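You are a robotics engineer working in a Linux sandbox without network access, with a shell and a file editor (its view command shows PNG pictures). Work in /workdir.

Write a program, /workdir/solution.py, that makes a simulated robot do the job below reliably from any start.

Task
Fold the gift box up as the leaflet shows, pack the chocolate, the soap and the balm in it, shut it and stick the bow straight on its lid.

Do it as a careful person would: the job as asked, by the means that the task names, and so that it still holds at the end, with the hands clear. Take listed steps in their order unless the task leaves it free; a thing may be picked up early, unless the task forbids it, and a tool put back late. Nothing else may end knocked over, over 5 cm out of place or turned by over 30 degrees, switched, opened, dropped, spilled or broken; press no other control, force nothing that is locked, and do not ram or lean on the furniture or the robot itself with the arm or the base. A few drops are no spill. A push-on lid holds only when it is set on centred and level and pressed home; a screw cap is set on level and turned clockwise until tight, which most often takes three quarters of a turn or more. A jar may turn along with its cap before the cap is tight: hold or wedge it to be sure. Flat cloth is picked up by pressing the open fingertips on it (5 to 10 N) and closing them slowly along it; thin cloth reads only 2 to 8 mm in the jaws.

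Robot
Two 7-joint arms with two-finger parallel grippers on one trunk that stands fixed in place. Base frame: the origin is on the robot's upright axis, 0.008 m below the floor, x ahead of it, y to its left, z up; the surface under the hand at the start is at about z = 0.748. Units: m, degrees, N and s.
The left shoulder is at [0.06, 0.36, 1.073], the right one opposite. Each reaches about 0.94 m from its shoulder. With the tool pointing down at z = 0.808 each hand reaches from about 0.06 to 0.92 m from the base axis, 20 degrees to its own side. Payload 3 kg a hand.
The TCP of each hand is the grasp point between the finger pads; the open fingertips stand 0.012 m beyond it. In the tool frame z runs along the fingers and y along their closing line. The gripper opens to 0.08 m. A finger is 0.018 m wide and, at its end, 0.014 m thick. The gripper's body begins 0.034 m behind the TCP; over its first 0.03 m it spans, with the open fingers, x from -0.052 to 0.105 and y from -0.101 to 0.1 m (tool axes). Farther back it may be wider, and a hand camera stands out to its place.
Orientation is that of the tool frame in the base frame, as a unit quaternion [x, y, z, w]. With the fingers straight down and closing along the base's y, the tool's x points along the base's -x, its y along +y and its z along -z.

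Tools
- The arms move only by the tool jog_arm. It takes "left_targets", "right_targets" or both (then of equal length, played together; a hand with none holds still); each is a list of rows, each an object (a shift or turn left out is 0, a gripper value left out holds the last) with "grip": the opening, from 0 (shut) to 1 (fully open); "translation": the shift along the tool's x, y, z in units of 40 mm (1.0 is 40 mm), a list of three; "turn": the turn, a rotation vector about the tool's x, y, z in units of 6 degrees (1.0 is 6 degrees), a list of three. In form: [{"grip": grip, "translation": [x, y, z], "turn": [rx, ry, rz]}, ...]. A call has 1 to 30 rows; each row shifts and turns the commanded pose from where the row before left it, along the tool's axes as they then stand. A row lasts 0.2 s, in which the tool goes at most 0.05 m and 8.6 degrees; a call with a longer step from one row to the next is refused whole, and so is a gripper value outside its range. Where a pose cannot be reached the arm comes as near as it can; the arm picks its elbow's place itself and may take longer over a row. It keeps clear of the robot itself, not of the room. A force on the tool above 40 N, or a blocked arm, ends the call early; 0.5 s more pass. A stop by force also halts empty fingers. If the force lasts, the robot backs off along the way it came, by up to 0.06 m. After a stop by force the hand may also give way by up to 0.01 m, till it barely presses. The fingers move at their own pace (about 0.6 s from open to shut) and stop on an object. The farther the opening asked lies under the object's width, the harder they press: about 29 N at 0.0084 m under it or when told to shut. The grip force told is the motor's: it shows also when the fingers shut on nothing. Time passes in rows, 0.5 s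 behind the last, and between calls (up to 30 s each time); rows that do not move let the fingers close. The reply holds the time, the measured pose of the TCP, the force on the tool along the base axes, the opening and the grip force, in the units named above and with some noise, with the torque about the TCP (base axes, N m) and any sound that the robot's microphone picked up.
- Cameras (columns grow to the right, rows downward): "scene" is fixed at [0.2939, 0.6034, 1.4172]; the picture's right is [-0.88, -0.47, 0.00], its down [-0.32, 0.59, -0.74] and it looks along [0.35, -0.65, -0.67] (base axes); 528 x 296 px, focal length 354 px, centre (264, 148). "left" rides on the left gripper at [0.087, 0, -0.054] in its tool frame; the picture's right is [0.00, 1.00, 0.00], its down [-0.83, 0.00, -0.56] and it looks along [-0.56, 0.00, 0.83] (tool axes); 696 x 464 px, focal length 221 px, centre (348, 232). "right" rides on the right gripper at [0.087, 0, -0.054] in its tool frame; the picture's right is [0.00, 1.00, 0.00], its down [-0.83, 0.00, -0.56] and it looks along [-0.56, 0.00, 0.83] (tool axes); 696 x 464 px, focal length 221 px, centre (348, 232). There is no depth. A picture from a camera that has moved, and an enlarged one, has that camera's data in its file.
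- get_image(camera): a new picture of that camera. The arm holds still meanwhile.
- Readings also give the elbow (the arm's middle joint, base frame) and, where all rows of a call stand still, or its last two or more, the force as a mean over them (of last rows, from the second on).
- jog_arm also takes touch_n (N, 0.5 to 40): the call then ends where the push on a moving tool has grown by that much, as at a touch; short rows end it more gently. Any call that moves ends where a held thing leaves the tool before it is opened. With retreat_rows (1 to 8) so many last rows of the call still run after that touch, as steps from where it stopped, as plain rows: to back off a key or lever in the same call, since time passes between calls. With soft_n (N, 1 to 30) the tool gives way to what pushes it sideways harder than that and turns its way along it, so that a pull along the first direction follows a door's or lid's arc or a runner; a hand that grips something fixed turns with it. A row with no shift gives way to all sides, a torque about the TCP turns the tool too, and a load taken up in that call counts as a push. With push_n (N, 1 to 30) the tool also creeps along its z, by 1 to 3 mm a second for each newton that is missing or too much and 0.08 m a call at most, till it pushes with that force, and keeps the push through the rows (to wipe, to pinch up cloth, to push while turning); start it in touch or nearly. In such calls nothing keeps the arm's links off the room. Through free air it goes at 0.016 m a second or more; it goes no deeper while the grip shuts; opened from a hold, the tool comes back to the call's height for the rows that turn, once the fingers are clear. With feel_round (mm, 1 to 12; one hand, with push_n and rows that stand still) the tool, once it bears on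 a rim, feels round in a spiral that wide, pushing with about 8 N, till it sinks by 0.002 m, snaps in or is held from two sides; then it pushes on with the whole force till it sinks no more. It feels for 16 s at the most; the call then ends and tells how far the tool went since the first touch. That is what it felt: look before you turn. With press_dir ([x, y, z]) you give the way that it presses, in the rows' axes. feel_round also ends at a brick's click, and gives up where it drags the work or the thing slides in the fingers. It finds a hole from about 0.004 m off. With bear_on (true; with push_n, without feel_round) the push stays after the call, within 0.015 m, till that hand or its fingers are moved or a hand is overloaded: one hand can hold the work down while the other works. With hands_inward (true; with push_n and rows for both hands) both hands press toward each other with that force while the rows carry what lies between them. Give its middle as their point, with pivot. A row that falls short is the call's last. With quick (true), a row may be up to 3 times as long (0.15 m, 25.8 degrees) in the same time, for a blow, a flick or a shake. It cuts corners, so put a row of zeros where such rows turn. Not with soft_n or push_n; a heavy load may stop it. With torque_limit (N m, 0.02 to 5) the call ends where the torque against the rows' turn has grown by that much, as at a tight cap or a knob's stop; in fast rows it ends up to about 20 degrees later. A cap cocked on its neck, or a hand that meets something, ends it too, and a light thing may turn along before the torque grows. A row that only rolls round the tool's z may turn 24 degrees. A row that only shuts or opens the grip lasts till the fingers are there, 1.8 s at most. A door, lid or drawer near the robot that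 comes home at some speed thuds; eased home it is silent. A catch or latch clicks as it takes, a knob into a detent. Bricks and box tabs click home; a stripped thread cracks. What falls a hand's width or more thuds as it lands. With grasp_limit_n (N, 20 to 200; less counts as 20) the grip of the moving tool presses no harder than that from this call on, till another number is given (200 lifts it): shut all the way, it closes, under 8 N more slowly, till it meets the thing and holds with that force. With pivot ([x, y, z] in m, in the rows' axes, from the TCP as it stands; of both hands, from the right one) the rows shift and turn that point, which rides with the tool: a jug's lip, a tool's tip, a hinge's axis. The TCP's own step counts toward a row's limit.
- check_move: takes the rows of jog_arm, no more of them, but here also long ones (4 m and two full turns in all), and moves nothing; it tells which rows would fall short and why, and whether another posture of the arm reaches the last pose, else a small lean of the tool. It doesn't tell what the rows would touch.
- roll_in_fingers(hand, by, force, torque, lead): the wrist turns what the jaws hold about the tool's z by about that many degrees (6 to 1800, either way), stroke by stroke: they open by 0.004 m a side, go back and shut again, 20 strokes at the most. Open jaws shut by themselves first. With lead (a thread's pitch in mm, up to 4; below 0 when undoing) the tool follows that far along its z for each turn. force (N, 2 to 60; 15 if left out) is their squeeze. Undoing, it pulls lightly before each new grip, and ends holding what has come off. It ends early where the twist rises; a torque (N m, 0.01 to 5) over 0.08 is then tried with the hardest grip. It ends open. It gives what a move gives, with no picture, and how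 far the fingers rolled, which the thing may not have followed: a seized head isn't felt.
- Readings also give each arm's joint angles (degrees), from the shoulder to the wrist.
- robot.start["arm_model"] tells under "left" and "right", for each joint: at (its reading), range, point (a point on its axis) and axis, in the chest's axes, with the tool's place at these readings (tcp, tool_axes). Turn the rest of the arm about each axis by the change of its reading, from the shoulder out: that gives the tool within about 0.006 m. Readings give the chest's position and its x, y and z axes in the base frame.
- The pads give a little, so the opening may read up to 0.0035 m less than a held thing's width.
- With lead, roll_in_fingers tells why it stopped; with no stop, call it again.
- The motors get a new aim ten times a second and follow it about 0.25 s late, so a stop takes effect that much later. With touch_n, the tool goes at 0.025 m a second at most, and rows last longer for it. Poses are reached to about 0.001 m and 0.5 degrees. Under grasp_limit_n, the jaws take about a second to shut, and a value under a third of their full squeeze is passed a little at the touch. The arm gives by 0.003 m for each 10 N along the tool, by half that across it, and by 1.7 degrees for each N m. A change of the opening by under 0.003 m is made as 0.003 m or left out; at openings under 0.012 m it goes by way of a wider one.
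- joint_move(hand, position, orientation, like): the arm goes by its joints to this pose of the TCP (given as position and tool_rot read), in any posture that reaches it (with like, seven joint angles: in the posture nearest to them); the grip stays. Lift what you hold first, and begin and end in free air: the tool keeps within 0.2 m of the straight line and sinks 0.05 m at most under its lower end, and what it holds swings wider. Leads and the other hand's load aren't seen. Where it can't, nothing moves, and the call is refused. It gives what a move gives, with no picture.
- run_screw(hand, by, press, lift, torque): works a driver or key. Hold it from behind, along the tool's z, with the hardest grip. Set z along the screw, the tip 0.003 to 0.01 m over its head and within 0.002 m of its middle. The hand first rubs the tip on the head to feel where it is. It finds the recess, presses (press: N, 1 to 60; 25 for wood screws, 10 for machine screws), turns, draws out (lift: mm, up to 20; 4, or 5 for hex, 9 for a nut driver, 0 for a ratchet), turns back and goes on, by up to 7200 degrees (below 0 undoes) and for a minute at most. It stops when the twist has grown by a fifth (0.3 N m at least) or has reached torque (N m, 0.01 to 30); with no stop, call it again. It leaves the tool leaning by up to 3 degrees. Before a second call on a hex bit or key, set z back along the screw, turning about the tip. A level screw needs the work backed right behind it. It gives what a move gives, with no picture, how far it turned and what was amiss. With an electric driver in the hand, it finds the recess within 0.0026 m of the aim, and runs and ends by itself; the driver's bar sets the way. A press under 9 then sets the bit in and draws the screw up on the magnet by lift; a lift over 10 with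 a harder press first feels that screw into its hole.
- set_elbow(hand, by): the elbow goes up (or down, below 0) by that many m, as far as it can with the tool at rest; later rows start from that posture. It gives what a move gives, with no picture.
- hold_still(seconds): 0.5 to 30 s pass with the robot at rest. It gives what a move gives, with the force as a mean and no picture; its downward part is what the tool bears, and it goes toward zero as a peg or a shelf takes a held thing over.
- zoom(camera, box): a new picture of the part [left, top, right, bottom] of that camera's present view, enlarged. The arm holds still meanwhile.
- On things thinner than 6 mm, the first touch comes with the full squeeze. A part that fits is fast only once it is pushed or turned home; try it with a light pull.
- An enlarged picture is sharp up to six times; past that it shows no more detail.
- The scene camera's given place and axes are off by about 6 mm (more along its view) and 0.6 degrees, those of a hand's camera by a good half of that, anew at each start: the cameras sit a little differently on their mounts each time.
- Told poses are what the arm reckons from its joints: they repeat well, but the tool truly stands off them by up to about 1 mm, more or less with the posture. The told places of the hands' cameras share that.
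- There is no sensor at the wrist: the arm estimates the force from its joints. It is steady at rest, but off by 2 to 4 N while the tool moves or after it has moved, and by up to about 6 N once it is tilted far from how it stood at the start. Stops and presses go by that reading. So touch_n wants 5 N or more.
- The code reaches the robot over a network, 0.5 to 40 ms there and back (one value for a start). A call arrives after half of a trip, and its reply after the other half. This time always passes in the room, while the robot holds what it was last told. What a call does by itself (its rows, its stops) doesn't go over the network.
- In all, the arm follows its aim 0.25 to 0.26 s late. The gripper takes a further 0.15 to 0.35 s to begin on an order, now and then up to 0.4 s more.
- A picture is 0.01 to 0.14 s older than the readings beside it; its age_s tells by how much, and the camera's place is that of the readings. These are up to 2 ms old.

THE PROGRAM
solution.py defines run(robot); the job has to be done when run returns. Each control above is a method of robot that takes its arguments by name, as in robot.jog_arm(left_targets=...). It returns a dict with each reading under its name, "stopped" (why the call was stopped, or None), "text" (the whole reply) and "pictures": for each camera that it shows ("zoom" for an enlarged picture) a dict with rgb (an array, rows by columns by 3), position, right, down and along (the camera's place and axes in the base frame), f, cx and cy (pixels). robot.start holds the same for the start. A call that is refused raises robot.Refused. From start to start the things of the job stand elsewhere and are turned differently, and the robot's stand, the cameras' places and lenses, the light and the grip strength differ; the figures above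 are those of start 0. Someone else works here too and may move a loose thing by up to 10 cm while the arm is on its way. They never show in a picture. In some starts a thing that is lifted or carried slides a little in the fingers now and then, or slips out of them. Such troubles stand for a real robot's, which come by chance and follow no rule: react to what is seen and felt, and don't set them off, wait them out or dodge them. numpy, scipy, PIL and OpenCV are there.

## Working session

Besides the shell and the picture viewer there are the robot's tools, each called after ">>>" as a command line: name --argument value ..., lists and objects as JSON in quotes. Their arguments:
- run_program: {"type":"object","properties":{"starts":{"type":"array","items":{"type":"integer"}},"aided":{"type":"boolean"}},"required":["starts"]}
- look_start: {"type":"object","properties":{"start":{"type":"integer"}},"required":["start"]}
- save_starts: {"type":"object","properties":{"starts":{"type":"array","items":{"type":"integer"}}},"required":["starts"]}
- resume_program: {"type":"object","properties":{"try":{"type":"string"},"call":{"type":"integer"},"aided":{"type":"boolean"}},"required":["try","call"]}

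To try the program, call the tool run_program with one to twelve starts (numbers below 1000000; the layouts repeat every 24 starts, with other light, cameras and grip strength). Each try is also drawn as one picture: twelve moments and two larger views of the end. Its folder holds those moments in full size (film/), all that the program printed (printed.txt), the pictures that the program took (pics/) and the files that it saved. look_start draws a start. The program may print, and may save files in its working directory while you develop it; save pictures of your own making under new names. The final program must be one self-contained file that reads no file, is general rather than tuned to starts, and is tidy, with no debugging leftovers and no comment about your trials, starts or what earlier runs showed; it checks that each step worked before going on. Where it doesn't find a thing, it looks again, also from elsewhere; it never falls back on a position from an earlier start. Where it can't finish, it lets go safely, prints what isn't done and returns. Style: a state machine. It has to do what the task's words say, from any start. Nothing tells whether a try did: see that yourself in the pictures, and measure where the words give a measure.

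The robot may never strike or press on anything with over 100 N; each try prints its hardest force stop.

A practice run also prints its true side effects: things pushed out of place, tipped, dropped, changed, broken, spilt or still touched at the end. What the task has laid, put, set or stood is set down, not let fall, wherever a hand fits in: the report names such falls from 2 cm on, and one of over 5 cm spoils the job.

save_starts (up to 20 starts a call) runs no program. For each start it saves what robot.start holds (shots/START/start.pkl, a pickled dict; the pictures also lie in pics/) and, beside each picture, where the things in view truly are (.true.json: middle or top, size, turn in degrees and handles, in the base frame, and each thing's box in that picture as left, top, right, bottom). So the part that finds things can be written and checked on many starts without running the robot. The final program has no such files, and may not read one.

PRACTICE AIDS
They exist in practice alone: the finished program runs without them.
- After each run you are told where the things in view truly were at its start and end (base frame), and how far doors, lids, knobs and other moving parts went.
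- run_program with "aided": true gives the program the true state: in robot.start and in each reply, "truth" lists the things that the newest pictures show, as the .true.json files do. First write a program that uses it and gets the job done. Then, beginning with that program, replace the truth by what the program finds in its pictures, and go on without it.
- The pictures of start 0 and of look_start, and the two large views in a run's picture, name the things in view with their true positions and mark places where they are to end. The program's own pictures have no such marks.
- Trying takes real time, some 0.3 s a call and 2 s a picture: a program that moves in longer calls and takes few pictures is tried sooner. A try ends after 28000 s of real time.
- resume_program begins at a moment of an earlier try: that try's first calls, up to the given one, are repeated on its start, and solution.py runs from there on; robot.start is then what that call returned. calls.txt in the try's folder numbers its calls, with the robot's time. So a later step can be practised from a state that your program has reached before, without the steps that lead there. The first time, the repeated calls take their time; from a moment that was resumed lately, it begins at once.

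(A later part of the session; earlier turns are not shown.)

```bash
cd /workdir && ls && wc -l src/* && cat sum.sh sb.sh
```

```text
__pycache__
build.py
dry.py
dry2.py
ed.py
exp.py
geo.py
job.py
kin.py
last.sh
lib.py
lk.py
mk.sh
mkres.py
mont.py
opt.py
opt1.py
pics
runs
sb.sh
shots
show.sh
solution.py
src
st.py
st2.py
start0
sum.sh
t1.py
t1_045.py
t1_051.py
t_side.py
tmp
tr.py
ut.py
vis.py
  209 src/a_base.py
  403 src/b_eyes.py
  144 src/c_moves.py
  757 src/d_job.py
   77 src/dev.py
 1590 total
#!/bin/bash
# sum.sh RUN: setbacks and end state of each start
for f in runs/$1*/log.txt; do echo "== $(echo $f | cut -d/ -f2) $(sed -n '/^END/,$p' $f | tr -s ' \n' ' ' | sed 's/ t0//g')"; grep -B1 -A1 SETBACK $f | grep SETBACK | cut -c1-90 | uniq -c; grep -h "left the tool" $f | cut -c1-50; done
#!/bin/bash
# sb.sh RUN [before] [nth] [after]: log around the nth setback
f=$(ls runs/$1*/log.txt); n=$(grep -n SETBACK $f | sed -n "${3:-1}p" | cut -d: -f1); a=$((n-${2:-8})); [ $a -lt 1 ] && a=1
echo "== $1"; sed -n "$a,$((n+${4:-1}))p" $f | cut -c1-150
```

```bash
cd /workdir && cat src/a_base.py src/c_moves.py
```

```text
"""Folds a gift box from its flat blank, packs three gifts, shuts it and sticks a bow on it.

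Lengths are in millimetres and angles in degrees. The box's frame sits in the middle of its
floor: u to the right, v to the back (toward the lid) and z up. Hand poses are written for the
right hand in that frame; the left hand takes them in the mirrored frame.
"""
from collections import Counter, defaultdict, namedtuple

import cv2
import numpy as np
from scipy import ndimage
from scipy.spatial.transform import Rotation

RIGHT, LEFT = 1, -1
HAND = {RIGHT: "right", LEFT: "left"}
X, Y, Z = np.eye(3)


class Setback(Exception):
    """A step did not come out as it should."""


# ---------------------------------------------------------------------------------- geometry

def vec(*values):
    return np.array(values, float)


def unit(v):
    return v / np.linalg.norm(v, axis=-1, keepdims=True)


def rot(axis, angle):
    return cv2.Rodrigues(unit(axis) * np.radians(angle))[0]


def wrap(angle, period=360):
    return (angle + period / 2) % period - period / 2


def slope(angle):
    """The direction that rises by this angle from v, over the top toward the front."""
    return rot(X, angle) @ Y


def axes(z, x):
    """Tool axes with the fingers along z and the camera on the side of x."""
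    z = unit(z)
    x = unit(x - z * (x @ z))
    return np.column_stack([x, np.cross(z, x), z])


class Pose(namedtuple("Pose", "p R width", defaults=[0])):
    """Place of the TCP, tool axes and jaw opening."""

    def opened(self, width):
        return self._replace(width=width)

    def shifted(self, u=0, v=0, z=0):
        return self._replace(p=self.p + (u, v, z))

    def backed(self, distance):
        return self._replace(p=self.p - self.R[:, 2] * distance)

    def tipped(self, angle, v):
        """Turned about the line along u that lies on the table at v."""
        turn = rot(X, angle)
        return Pose(turn @ (self.p - Y * v) + Y * v, turn @ self.R, self.width)


def touching(point, R, spot, width=0):
    """The pose that brings a spot of the hand (tool axes) to a point."""
    return Pose(vec(*point) - R @ spot, R, width)


class Frame(namedtuple("Frame", "origin yaw side", defaults=[RIGHT])):
    """An upright frame in the robot's base frame; u is mirrored for the left hand."""

    def of(self, side):
        return self._replace(side=side)

    def point(self, p):
        return self.origin + (np.asarray(p) * (self.side, 1, 1)) @ rot(Z, self.yaw).T

    def local(self, p):
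        return (p - self.origin) @ rot(Z, self.yaw) * (self.side, 1, 1)

    def moved(self, u=0, v=0, z=0, yaw=0):
        return Frame(self.point((u, v, z)), self.yaw + yaw, self.side)

    def toward(self, other, share):
        return Frame(self.origin + (other.origin - self.origin) * share,
                     self.yaw + wrap(other.yaw - self.yaw) * share, self.side)

    def pose(self, pose):
        R = np.diag([self.side, 1, 1]) @ pose.R @ np.diag([1, self.side, 1])
        return Pose(self.point(pose.p), rot(Z, self.yaw) @ R, pose.width)

    def path(self, *poses):
        """The way of this frame's hand through the poses, as Arms.move takes it."""
        return {self.side: [self.pose(pose) for pose in poses]}


# -------------------------------------------------------------------------------------- arms

class Arms:
    """Moves the hands through poses in the base frame and keeps the newest readings."""

    def __init__(self, robot):
        self.robot = robot
        self.reading = robot.start
        self.clicks = 0
        self.aim = {side: self.pose(side) for side in HAND}

    def note(self, reading):
        self.reading = reading
        dev_reading(reading)  #DEV
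        for line in reading["text"].splitlines():
            if line.startswith("heard"):
                self.clicks += line.count("click")

    def pose(self, side):
        R = Rotation.from_quat(self.reading[HAND[side] + "_tool_rot"]).as_matrix()
        return Pose(vec(*self.reading[HAND[side] + "_position"]) * 1000, R, self.width(side))

    def width(self, side):
        return self.reading[HAND[side] + "_width"] * 1000

    def force(self, side):
        return vec(*self.reading[HAND[side] + "_force"])

    def elbow(self, side):
        return vec(*self.reading[HAND[side] + "_elbow"]) * 1000

    def shoulder(self, side):
        joint = self.robot.start["arm_model"][HAND[side]]["point"][1]
        return (vec(*self.robot.start["chest position"]) + joint) * 1000

    def wait(self, seconds):
        self.note(self.robot.hold_still(seconds=seconds))

    def swing(self, side, pose, posture):
        """Goes to the pose by the joints, into the posture nearest to the given one."""
        self.note(self.robot.joint_move(
            hand=HAND[side], position=(pose.p / 1000).tolist(),
            orientation=Rotation.from_matrix(pose.R).as_quat().tolist(), like=list(posture)))
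        self.aim[side] = pose.opened(self.aim[side].width)
        if self.reading["stopped"]:
            self.resume()
            raise Setback(self.reading["stopped"])

    def resume(self):
        """After a stop the rows go on from where the hands are."""
        self.aim = {side: self.pose(side).opened(self.aim[side].width) for side in HAND}

    def move(self, paths, step=45, turn=8.4, jolts=0, **options):
        """Takes the hands through their poses in step. True if a touch ended the move.

        It goes on after as many stops by force as there are jolts to be expected.
        """
        rows = self.divide(paths, step, turn)
        while rows:
            now, rows = rows[:30], rows[30:]
            targets = {HAND[side] + "_targets": [self.row(side, row[side]) for row in now]
                       for side in paths}
            self.note(self.robot.jog_arm(**targets, **options))
            reason = self.reading["stopped"]
            if not reason and "out of reach" in self.reading["text"]:
                reason = "a pose is out of reach"
            if not reason:
                continue
            self.resume()
            jolts -= "passed its limit" in reason
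            if "left the tool" in reason or ("passed its limit" in reason and jolts >= 0):
                rest = now[int(reason.split()[3]) - 1:] + rows
                rows = self.divide({side: [row[side] for row in rest] for side in paths},
                                   step, turn)
            elif "as much as was asked" in reason:
                return True
            else:
                raise Setback(reason.split(" (the readings")[0].split(";")[0])
        return False

    def divide(self, paths, step, turn):
        """Cuts the paths into rows no longer than step and turn."""
        rows, here = [], self.aim
        for goals in zip(*paths.values()):
            goals = dict(zip(paths, goals))
            shift = {side: goal.p - here[side].p for side, goal in goals.items()}
            twist = {side: Rotation.from_matrix(here[side].R.T @ goal.R).as_rotvec()
                     for side, goal in goals.items()}
            count = 1 + int(0.9999 * max(
                max(np.linalg.norm(shift[side]) / step,
                    np.degrees(np.linalg.norm(twist[side])) / turn) for side in goals))
            for share in np.arange(1, count + 1) / count:
                rows.append({side: Pose(here[side].p + shift[side] * share,
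                                        here[side].R @ cv2.Rodrigues(twist[side] * share)[0],
                                        goal.width) for side, goal in goals.items()})
            here = goals
        return rows

    def row(self, side, pose):
        last, self.aim[side] = self.aim[side], pose
        twist = Rotation.from_matrix(last.R.T @ pose.R).as_rotvec()
        return {"translation": (last.R.T @ (pose.p - last.p) / 40).tolist(),
                "turn": (np.degrees(twist) / 6).tolist(),
                "grip": float(np.clip(pose.width / 80, 0, 1))}


# -------------------------------------------------------------------------------- hand poses

TIP = vec(0, 0, 12)
UPRIGHT = axes(-Z, -Y)
INWARD = axes(-Z, -X)
OUTWARD = axes(-Z, X)
CLEAR = vec(290, -40, 230)
OVERVIEW = Pose(vec(20, 10, 190), UPRIGHT, 80)
SIDE_VIEW = Pose(vec(240, -20, 130), rot(Y, 45) @ INWARD)

# Joint angles near which an arm has room for each kind of work.
POSTURES = {
    ("front", LEFT): (-45, 74, 94, 135, -94, 109, 4),
    ("hold", LEFT): (-88, 55, 92, 152, -87, 39, -19),
    ("ears", LEFT): (-43, -5, 25, 147, 78, 63, 43),
    ("tuck", LEFT): (-91, 58, 99, 136, -58, 75, -47),
    ("wing", LEFT): (-11, 18, -16, 120, 50, 99, -118),
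    ("nip", LEFT): (-46, 28, 20, 114, 43, 104, 9),
    ("prop", LEFT): (-61, 26, 45, 119, 30, 87, 42),
    ("lid", RIGHT): (-65, 42, 78, 145, 85, 45, -49),
    ("ears", RIGHT): (-10, 6, 35, 136, 102, 33, 44),
    ("hold", RIGHT): (-26, 24, 64, 134, -65, 19, -5),
    ("upright", RIGHT): (-69, 50, 94, 130, -55, 67, 54),
    ("wing", RIGHT): (-80, 80, 83, 130, -15, 54, -56),
    ("nip", RIGHT): (-70, 55, 68, 122, 28, 68, 32),
    ("cup", RIGHT): (-79, 55, 97, 146, -102, 54, -8),
}


def leaning(angle):
    """Tool axes with the camera in front and the wrist leaning outward."""
    return rot(Y, angle) @ UPRIGHT


def rake(height):
    """Shut fingertips in the corner between the side flap and the back ear of the blank."""
    return touching((154, 62, height), rot(X, 15) @ UPRIGHT, (9, 0, 12))


def front_pinch(angle):
    """Jaws on the far end of the front wall, which stands at this angle."""
    along = slope(180 - angle)
    return Pose(vec(-62, -56, 0) + along * 48, axes(X * 0.5 - along, X))


def lid_pinch(back, lid):
    """Jaws on the flat wing, from the side, for these angles of back wall and lid."""
    along = slope(back + lid)
    return Pose(vec(118, 56, 0) + slope(back) * 60 + along * 72, axes(along * 0.15 - X, -along))


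def front_hold(angle=90):
    """Jaws on the near end of the front wall, from above."""
    return Pose(vec(60, -56, 47), rot(Y, 15) @ OUTWARD).tipped(90 - angle, -56)


def ear_push(end, angle, reach=36, gap=0):
    """Shut fingers on the outer face of the front (end -1) or back (end 1) ear."""
    if end < 0:
        R = rot(Z, -25) @ rot(Y, 58) @ INWARD
    else:
        R = rot(Z, -5) @ rot(Y, 68) @ INWARD @ rot(Z, -6)
    turn = rot(Z, -angle * end)
    normal = turn @ Y * end
    room = 1 + gap + 14 * abs(normal @ R[:, 1]) + 9 * abs(normal @ R[:, 0])
    return touching(vec(83.5, 56 * end, 37) + turn @ X * reach + normal * room, R, TIP)


def ear_nip(u, v, width):
    """One fingertip on the folded back ear at (u, v), the other behind the back wall."""
    R = rot(Y, 66) @ INWARD @ rot(Z, -10)
    return touching((u, v, 34), R, (0, -width / 2, 12), width)


def flap_lift(angle, reach=103):
    """Shut fingertips under the side flap, which stands at this angle."""
    R = rot(Z, -20) @ rot(Y, 40) @ INWARD
    return touching(vec(85.7, -30, 0) + rot(Y, -angle) @ (reach, 0, -1), R, (9, 0, 12))


def flap_push(u, z):
    """The back of the inner finger of the open hand at (u, z)."""
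    return touching((u, -8, z), leaning(25), (0, 42, 12), 56)


def flap_roll(angle, reach, lean, width=None):
    """The inner finger on the inner wall, rolled over by angle; the other on the outer wall."""
    a = np.radians(angle)
    u = 85.7 - 4.7 * np.sin(a / 2) - reach * np.sin(a) + 0.75 * np.cos(a)
    z = 60 + 4.7 * np.cos(a / 2) + reach * np.cos(a) + 0.75 * np.sin(a)
    width = width or (86.5 - u) / np.cos(np.radians(lean))
    return touching((u, -8, z), leaning(lean), (0, width / 2, 12), width)


def astride(z, width):
    """The hand astride the doubled side wall."""
    return Pose(vec(83.4, -8, z), UPRIGHT, width)


def tuck_pinch(lid, tuck):
    """Jaws on the tuck flap; here and below, lid is the lid's slope."""
    along = slope(lid + tuck)
    return Pose(HINGE + X * 45 + slope(lid) * 110 + along * 46, axes(-along, X))


def wing_pinch(lid, wing):
    """Jaws on the wing, which is folded by this angle."""
    along = rot(slope(lid), -wing) @ X
    R = axes(-along - slope(lid) * np.tan(np.radians(25)), along)
    return Pose(HINGE + X * 77.5 + slope(lid) * 76 + along * 39, R)


def wing_nip(lid, u, depth=35, gap=0):
    """One fingertip holds the wing in at u, the other spans the ridge of lid and tuck flap."""
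    span = np.clip(lid + 40, 116, 177)
    down = slope(span + 90)
    skew = np.radians(np.interp(lid, (66, 120), (20, 35)))
    R = axes(-X + down * np.tan(skew), slope(span))
    width = (46.7 + gap) / np.cos(skew)
    point = HINGE + X * u + slope(lid) * 110 + down * 46 + slope(lid + 90) * (depth - 35)
    return touching(point, R, (0, -width / 2, 12), width)


def back_prop(v=56.5):
    """Shut fingers behind the back wall, from the side."""
    return touching((51, v, 42), rot(Z, 22) @ rot(Y, 64) @ INWARD, (9, -14, 12))


def tuck_cup(lid, tuck, reach, width=None):
    """One fingertip bends the tuck flap in, the other rests on the lid."""
    R = axes(slope(305), X)
    tuck_normal, lid_normal = slope(lid + tuck + 90), slope(lid + 90)
    point = X * -30 + slope(lid) * 110 + slope(lid + tuck) * reach
    point -= tuck_normal * (0.75 + 14 * max(0, tuck_normal @ R[:, 1]))
    width = width or (point @ lid_normal + 0.75) / (R[:, 1] @ lid_normal)
    return touching(HINGE + point, R, (0, width / 2, 12), width)


def lid_press(lid):
    """The rear fingertip alone on the lid, near its front edge."""
    point = HINGE - X * 30 + slope(lid) * 98 - slope(lid + 90) * 0.75
    return touching(point, axes(slope(305), X), (0, -22.5, 12), 45)
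```

```bash
cd /workdir && sed -n 1,400p src/d_job.py
```

```text
# --------------------------------------------------------------------------------------- job

# period: the turn after which the jaws fit it again; grip: where they take it, along its v;
# shifts: how far beside that they may take it; place: its middle in the box's frame;
# lean: of the hand that takes it
Gift = namedtuple("Gift", "width period grip shifts place lean")
GIFTS = {
    "chocolate": Gift(42, 180, 0, (0, 8, -8, -16, -24), (-30.5, 4), 0),
    "soap": Gift(54, 180, 10, (0,), (23, -22), 0),
    "balm": Gift(46, 10, 0, (0,), (27, 27), 8),
    "bow": Gift(47, 180, 0, (0,), (20, 0), 0),
}
# overlap: how far the box is in the palm's way; gap: between the fingers and the other gifts
Grasp = namedtuple("Grasp", "cost frame opening overlap gap")
# How far the upright right hand can turn either way.
TWIST = (-40, 140)
SIDE_FOLDS = ("front ear", "back ear", "outer", "top", "inner")


class Job:
    """The states of the job. Each does one step, checks it and returns the next state."""

    def __init__(self, robot):
        self.robot = robot
        self.arms = Arms(robot)
        self.eyes = Eyes(robot, self.arms)
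        self.fallback = self.survey     # the state to go on from after a setback
        self.side = RIGHT               # the side wall in the making
        self.side_step = self.fold_ears
        self.held = None                # the box's frame as the hand on its front wall has it
        self.lifted = None              # the frame from which the blank was lifted
        self.taken = None               # the frame in which the gift in the hand was taken
        self.todo = list(GIFTS)

    # ------------------------------------------------------------------------------- helpers

    @property
    def box(self):
        return self.eyes.box

    def go(self, side, *poses, **options):
        return self.arms.move(self.box.of(side).path(*poses), **options)

    def both(self, *poses, **options):
        paths = self.box.of(LEFT).path(*poses) | self.box.of(RIGHT).path(*poses)
        return self.arms.move(paths, **options)

    def where(self, side):
        return self.box.of(side).local(self.arms.pose(side).p)

    def shift_to(self, side, where):
        self.arms.move({side: [self.arms.aim[side]._replace(p=self.box.of(side).point(where))]})

    def prepare(self, side, posture, R, where=CLEAR):
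        """Takes a hand well away from the box and there into another posture."""
        for detour in ((0, 0, 0), (40, 0, 70), (40, -70, 30)):
            self.shift_to(side, where + detour)
            try:
                return self.arms.swing(side, self.box.of(side).pose(Pose(where + detour, R)),
                                       POSTURES[posture, side])
            except self.robot.Refused:
                log("  refused", posture, detour)  #DEV
                if not self.held:
                    self.shift_to(-side, CLEAR + (50, 0, 30))
        raise Setback(f"the {HAND[side]} arm finds no way into its posture")

    def check_pinch(self, *sides):
        for side in sides:
            if not 0.8 < self.arms.width(side) < 3.5:
                raise Setback(f"the {HAND[side]} hand does not hold the card")

    def beside_board(self, depth, room, least_x):
        """A place for the box: depth behind the table's edge, room to the left of the board."""
        y = max(self.eyes.board_corners()[:, 1].max() + room, 40)
        edge = self.eyes.edge
        x = edge.origin[0] + (y - edge.origin[1]) / np.tan(np.radians(edge.yaw))
        return Frame(vec(max(x + depth, least_x), y, self.box.origin[2]), min(y / 30, 6) - 90)

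    # ----------------------------------------------------------------------------- the blank

    def survey(self):
        eyes = self.eyes
        views = [eyes.view(side) for side in HAND]
        for view in views:
            view.balance()
        eyes.overlay(views, [], ANYWHERE)
        around = Frame(self.box.origin * (0, 1, 1) + (540, -40, 0), -90)
        for R in (rot(Z, 50) @ UPRIGHT, rot(Z, -25) @ rot(X, 20) @ UPRIGHT):
            pose = Pose(vec(170, 0, 240), R, 80)
            self.arms.move(around.of(LEFT).path(pose) | around.path(pose))
            views += [eyes.view(side) for side in HAND]
        eyes.calibrate(views)
        eyes.find_furniture(views)
        for name in self.todo[:-1]:
            eyes.find_gift(views[2::2], name, eyes.board.origin, 130)
        self.fallback = self.find_blank
        return self.slide_blank

    def find_blank(self):
        self.both(Pose(vec(150, 0, 220), UPRIGHT))
        self.eyes.look(LEFT, RIGHT, folds={name: self.eyes.folds[name]
                                           for name in ("front", "back", "lid")})
        depth = self.eyes.edge.local(self.box.point((62, -56, 0)))[1]
        return self.grip_front if 0 < depth < 26 else self.slide_blank

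    def turn_blank(self):
        """The left hand turns the blank till the right hand can reach its corner."""
        dev_shape(self, off=1)  #DEV
        self.arms.move({RIGHT: [self.arms.aim[RIGHT].shifted(v=-200)]})
        way = [self.box.moved(-110, 60, yaw=-angle).moved(110, -60) for angle in range(0, 25, 4)]
        self.arms.move({LEFT: [self.box.pose(rake(height)) for height in (90, 6)]})
        self.arms.move({LEFT: [self.box.pose(rake(-5))]}, step=1.5)
        self.arms.move({LEFT: [at.pose(rake(-4)) for at in way]}, step=7, jolts=3)
        self.eyes.box = way[-1]
        self.arms.move({LEFT: [self.box.pose(rake(60).shifted(v=10))]})
        dev_state(self, "turned")  #DEV
        self.go(LEFT, Pose(vec(150, 0, 220), UPRIGHT))
        self.eyes.look(LEFT)
        return self.slide_blank

    def slide_blank(self):
        """Both hands draw the blank forward till its front wall overhangs the table's edge."""
        dev_shape(self, touch="rbe lbe ro lo rt lt ri li")  #DEV
        if np.linalg.norm(self.box.point(rake(0).p) - self.arms.shoulder(RIGHT)) > 870:
            return self.turn_blank
        self.both(rake(90), rake(6))
        self.both(rake(-5), step=1.5)
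        dev_state(self, "down")  #DEV
        dev_shape(self, off=1)  #DEV
        felt = np.mean([self.where(side)[2] for side in HAND]) - rake(-CARD / 2).p[2]
        felt *= not DRY  #DEV
        start, edge = self.box.moved(z=np.clip(felt, -2, 2)), self.eyes.edge
        along, _, height = edge.local(start.origin)
        goal = edge.moved(along, 66, height)
        goal = goal.moved(min(0, goal.local(self.eyes.board_corners())[:, 0].min() - 235))
        way = [start.toward(goal, share) for share in np.linspace(0, 1, 11)]
        self.arms.move({side: [at.of(side).pose(rake(-3)) for at in way] for side in HAND},
                       step=7, jolts=3)
        self.eyes.box = goal
        dev_state(self, "slid")  #DEV
        self.both(rake(60).shifted(v=10))
        return self.find_blank

    def grip_front(self):
        dev_shape(self, off=0, touch="f")  #DEV
        low = front_pinch(max(self.eyes.folds["front"], 15))
        self.prepare(RIGHT, "lid", lid_pinch(-19.5, 0).R)
        self.prepare(LEFT, "front", front_pinch(70).R, vec(-50, -40, 180))
        self.go(LEFT, front_pinch(40).backed(52).opened(50), low.backed(45).opened(50))
        self.go(LEFT, low.opened(50), step=20)
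        self.go(LEFT, low)
        dev_state(self, "low", "l")  #DEV
        self.check_pinch(LEFT)
        return self.fold_back if self.eyes.folds["back"] < 60 else self.fold_front

    def fold_back(self):
        """The left hand lifts the blank; the right one takes it by a wing and folds the back up."""
        def raised(frame, back, lid, lift, tilt):
            poses = {LEFT: front_pinch(15), RIGHT: lid_pinch(back, lid)}
            return {side: frame.of(side).pose(pose.tipped(tilt, -56).shifted(z=lift))
                    for side, pose in poses.items()}

        def carry(*stages, **options):
            self.arms.move({side: [stage[side] for stage in stages] for side in HAND}, **options)
            self.check_pinch(LEFT, RIGHT)

        dev_shape(self, off=1)  #DEV
        low, wing = front_pinch(15), lid_pinch(0, 0).tipped(-19.5, -56).shifted(z=210)
        self.lifted = home = self.box
        self.go(LEFT, low.shifted(z=40), low.shifted(-20, 15, 100), step=30)
        self.eyes.box = Frame(vec(560, 130, home.origin[2]), -90)
        self.arms.move(self.box.of(LEFT).path(low.shifted(z=210))
                       | self.box.path(wing.backed(70).opened(60)), step=30)
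        self.check_pinch(LEFT)
        self.go(RIGHT, wing.opened(60), step=25)
        self.go(RIGHT, wing)
        dev_state(self, "wing", "r")  #DEV
        self.check_pinch(LEFT, RIGHT)
        halfway, self.eyes.box = self.box.toward(home, 0.5), home
        carry(raised(halfway, 15, 24, 130, -3), raised(home, 50, 28, 60, 0), turn=6)
        self.arms.wait(4)
        dev_state(self, "lid", "")  #DEV
        carry(*[raised(home, *stage) for stage in (
            (70, 20, 50, 0), (90, 12, 45, 0), (105, 8, 45, -2), (120, 6, 48, -6),
            (132, 4, 55, -10), (143, 3, 62, -14))], turn=6)
        self.eyes.folds.update(back=77, lid=88)
        self.arms.wait(12)
        dev_state(self, "b141")  #DEV
        carry(*[raised(home, *stage) for stage in (
            (125, 5, 52, -8), (110, 8, 45, -3), (95, 9, 40, 0), (84, 9, 35, 0))])
        wing = lid_pinch(84, 9).shifted(z=35).opened(70)
        away = Pose(CLEAR + X * 50, lid_pinch(60, 0).R, 70)
        self.go(RIGHT, wing)
        self.arms.move({RIGHT: [home.pose(wing.backed(70).shifted(z=20)),
                                self.beside_board(72, 250, 575).pose(away)]})
        dev_state(self, "b", "")  #DEV
        self.go(LEFT, low, step=10)
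        self.lifted = None
        return self.fold_front

    def fold_front(self):
        dev_shape(self, off=0, b=84, lid=9, f=90, touch="f rw")  #DEV
        self.go(LEFT, *[front_pinch(angle).shifted(z=-1) for angle in range(30, 91, 15)])
        self.eyes.box, self.eyes.folds["front"] = self.beside_board(72, 250, 575), 50
        dev_shape(self)  #DEV
        self.go(LEFT, front_pinch(90), step=15)
        self.arms.wait(2)
        dev_state(self, "f90", "l")  #DEV
        self.check_pinch(LEFT)
        dev_shape(self, f=52)  #DEV
        self.go(LEFT, *[front_pinch(angle) for angle in (75, 62, 51)])
        self.go(LEFT, front_pinch(51).opened(30))
        self.go(LEFT, front_pinch(51).backed(40).opened(30))
        dev_state(self, "f", "")  #DEV
        return self.hold_front

    # ------------------------------------------------------------------------ the side walls

    def hold_front(self):
        """One hand holds the front wall upright, so that the other can make its side wall."""
        self.fallback, holder, folds = self.hold_front, -self.side, self.eyes.folds
        moves = {holder: ("hold", front_hold(70).R, vec(40, -80, 190)),
                 self.side: ("ears", ear_push(-1, 0).R)}
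        for side in (LEFT, RIGHT):
            self.prepare(side, *moves[side])
        loose = ["front", "back", "lid"]
        loose += [(name, self.side) for name in SIDE_FOLDS if folds[name, self.side]]
        self.eyes.look(LEFT, RIGHT, folds={name: folds[name] for name in loose})
        # The hand leans forward as far as the wall does, or the lid over it.
        front = np.clip(self.eyes.folds["front"], 49, 90)
        angle = min(front, 180 - self.eyes.folds["lid"])
        hold = front_hold(angle)._replace(p=front_hold(front).p)
        self.go(holder, hold.backed(90).opened(30), hold.backed(25).opened(30))
        self.go(holder, hold.opened(30), step=10)
        self.go(holder, hold)
        dev_state(self, "pinch", HAND[holder][0])  #DEV
        self.check_pinch(holder)
        dev_shape(self, f=90)  #DEV
        self.held, self.eyes.folds["front"] = self.box.of(holder), 90
        self.go(holder, *[front_hold(angle + (90 - angle) * share).shifted(z=-3 * share)
                          for share in (1 / 3, 2 / 3, 1)])
        return self.side_step

    def fold_ears(self):
        side = self.side
        dev_side(self, "fe")  #DEV
        self.go(side, ear_push(-1, 0, 50, 12).shifted(z=50), ear_push(-1, 0, 36, 10))
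        dev_side(self, "fe", fe=138)  #DEV
        self.eyes.folds["front ear", side] = 80
        self.go(side, *[ear_push(-1, *stage) for stage in (
            (20, 31), (40, 27), (60, 25), (80, 28), (100, 36), (115, 38), (128, 30), (139, 30))])
        self.arms.wait(5)
        dev_state(self, "fe", HAND[side][0])  #DEV
        dev_side(self, "fe", fe=80)  #DEV
        self.go(side, *[ear_push(-1, angle, 30) for angle in (120, 100, 85, 75)],
                ear_push(-1, 90, 36, 60).shifted(z=15), ear_push(1, 30, 78, 0).shifted(z=20),
                ear_push(1, 0, 70, 20).shifted(z=20), ear_push(1, 0, 45, 16).shifted(z=12))
        dev_side(self, "be", be=138, b=87)  #DEV
        self.eyes.folds["back ear", side] = 84
        self.go(side, *[ear_push(1, *stage) for stage in (
            (0, 42), (20, 40), (40, 36), (60, 34), (80, 32), (100, 32))])
        self.go(side, ear_nip(100, 34, 0), ear_nip(102, 34, 36))
        self.go(side, ear_nip(88, 35, 40), ear_nip(74, 38, 38))
        for stage in ((68, 39, 28), (66, 39, 22), (66, 42, 19)):
            self.go(side, ear_nip(*stage))
        if np.linalg.norm(self.arms.pose(side).p - self.arms.aim[side].p) > 5:
            raise Setback("the fingers did not get round the back ear")
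        self.arms.wait(7)
        dev_state(self, "be", HAND[side][0])  #DEV
        dev_side(self, "be", be=80)  #DEV
        self.go(side, *[ear_nip(u, 36, 24) for u in (68, 74, 80, 86, 92, 98, 125)], SIDE_VIEW)
        dev_state(self, "ears", "")  #DEV
        return self.raise_side

    def raise_side(self):
        """The box is tipped, so that the fingertips get under its side flap and can raise it."""
        self.side_step, side = self.raise_side, self.side
        dev_shape(self, off=1)  #DEV
        tipped, under = front_hold().tipped(-21, 56), flap_lift(0, 118).shifted(z=24)
        self.arms.move(self.held.path(front_hold(), tipped, tipped)
                       | self.box.of(side).path(under.shifted(u=21, z=42), under.shifted(u=18),
                                                under))
        self.arms.move(self.held.path(front_hold().shifted(z=-3))
                       | self.box.of(side).path(flap_lift(20)), turn=4)
        dev_state(self, "scoop", "")  #DEV
        dev_side(self, "i t o", o=45, off=0)  #DEV
        self.check_pinch(-side)
        # Sliding down the flap toward the end keeps the box on the table.
        self.go(side, *[flap_lift(angle, min(103, 123 - angle / 3)) for angle in range(30, 91, 10)])
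        self.arms.wait(2)
        self.go(side, flap_lift(65, 93), flap_lift(40), flap_lift(30, 150), SIDE_VIEW)
        dev_state(self, "raised", "")  #DEV
        self.side_step, back = self.right_back, 75 if side == RIGHT else 89
        self.eyes.look(side, folds={"back": back, "lid": back + 9, ("outer", side): 44}, held=True)
        return self.right_back

    def right_back(self):
        """Pushes the back wall upright by the lid's wing, or the side wall would jam on its ear."""
        side = self.side
        if self.eyes.folds["outer", side] < 28:
            return self.raise_side
        dev_side(self, "w i t o")  #DEV
        if side == RIGHT and self.eyes.folds["top", side] < 45:
            behind = Pose(vec(120, 125, 130), rot(Y, 75) @ INWARD)
            self.go(side, behind.shifted(95, -85), behind.shifted(u=45), behind)
            self.go(side, behind.shifted(v=-65), step=20)
            self.arms.wait(3)
            self.go(side, behind.shifted(v=-25), step=10)
            self.go(side, behind.shifted(45, -25, 5))
            dev_state(self, "back", "")  #DEV
        return self.lock_side

    def lock_side(self):
        """Rolls the side flap over the ears and presses it down till its tabs click home."""
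        side, clicks = self.side, self.arms.clicks + 2
        self.go(side, Pose(vec(230, 0, 130), leaning(25), 56))
        dev_side(self, "fe be i t o", o=90, t=45, i=45)  #DEV
        self.go(side, *[flap_push(*stage) for stage in (
            (205, 60), (170, 60), (145, 82), (115, 96), (85, 98), (60, 92), (45, 80))])
        self.eyes.folds.update({(name, side): 90 for name in SIDE_FOLDS})
        self.go(side, flap_roll(90, 32, 25, 56), flap_roll(90, 32, 25, 48),
                flap_roll(90, 32, 25), flap_roll(105, 32, 20))
        dev_state(self, "105", HAND[side][0])  #DEV
        for stage in ((120, 33, 15), (135, 35, 11), (150, 39, 6)):
            self.go(side, flap_roll(*stage))
        for depth in (24, 22, 21, 20, 20):
            if self.arms.clicks < clicks and self.squeeze_side():
                # With the jaws eased, the palm presses the inner wall down.
                for pose in (astride(30, 9), astride(depth, 9), astride(depth, 0), astride(29, 0)):
                    self.go(side, pose, step=1.5, jolts=2)
                    dev_state(self, "seat", HAND[side][0])  #DEV
        self.go(side, astride(29, 20), jolts=2)
        self.go(side, astride(32, 40), astride(100, 40))
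        if side == RIGHT and self.arms.clicks >= clicks:
            # The hand bends the lid back, or its wing would stand in the other side flap's way.
            self.go(side, astride(100, 40).shifted(v=48), step=15)
            dev_state(self, "bend", "")  #DEV
            self.eyes.folds["lid"] = 84
            dev_shape(self, lid=-4)  #DEV
        self.go(side, astride(100, 40), Pose(vec(200, -30, 170), leaning(15), 40))
        dev_state(self, "done", "")  #DEV
        dev_side(self, "", o=90, t=90, i=90, fe=90, be=90)  #DEV
        if self.arms.clicks < clicks:
            raise Setback("the side wall's tabs did not click home")
        self.eyes.folds["back"] = 88 if side == RIGHT else 90
        if side == LEFT:
            return self.fold_tuck
        self.side, self.side_step = LEFT, self.fold_ears
        self.go(RIGHT, Pose(CLEAR + X * 60, leaning(15)))
        self.put_down(self.beside_board(80, 115, 570))
        return self.hold_front

    def squeeze_side(self):
        """Squeezes the inner wall against the outer one. True if they have come together."""
        side = self.side
        self.go(side, flap_roll(160, 43, 2))
        self.go(side, astride(30, 0), jolts=2)
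        for _ in range(3):
            if self.arms.width(side) > 7.5:
                self.arms.wait(1.5)
        dev_state(self, "shut", HAND[side][0])  #DEV
        return self.arms.width(side) <= 7.5

    def put_down(self, goal):
        """The hand on the front wall takes the box to a new place and lets go."""
        dev_shape(self, off=1)  #DEV
        holder, lifted = self.held.side, front_hold().shifted(z=3)
        self.go(holder, lifted)
        self.eyes.box = goal
        self.go(holder, lifted, front_hold(), step=25)
        dev_shape(self, off=0)  #DEV
        self.held = None
        self.go(holder, front_hold().opened(40))
        self.go(holder, front_hold().backed(90).opened(40))

    def fold_tuck(self):
        """Creases the tuck flap and bends the lid back, out of the way of the packing."""
        self.side_step = self.fold_tuck
        dev_shape(self, touch="f tuck")  #DEV
        self.go(LEFT, Pose(CLEAR, leaning(35), 70))
        self.eyes.look(LEFT, folds={name: self.eyes.folds[name] for name in ("lid", "tuck")},
                       held=True)
        self.prepare(LEFT, "tuck", tuck_pinch(87, 0).R)
        lid, tuck = self.eyes.folds["lid"], self.eyes.folds["tuck"]
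        pinch = tuck_pinch(lid, tuck)
        above = pinch.backed(55).opened(70)
        self.go(LEFT, above.shifted(u=150), above)
        self.go(LEFT, pinch.opened(70), step=30)
        self.go(LEFT, pinch)
        dev_state(self, "pinch", "l")  #DEV
        self.check_pinch(LEFT, RIGHT)
        dev_shape(self, lid=-50, tuck=108)  #DEV
        self.eyes.folds.update(lid=61, tuck=60)
        self.go(LEFT, *[tuck_pinch(lid + (35 - lid) * share, tuck + (108 - tuck) * share)
                        for share in np.linspace(0, 1, 9)])
        self.arms.wait(4)
        dev_state(self, "fold", "l")  #DEV
        self.check_pinch(LEFT, RIGHT)
        dev_shape(self, lid=-30, tuck=61)  #DEV
        rest = tuck_pinch(58, 60)
```

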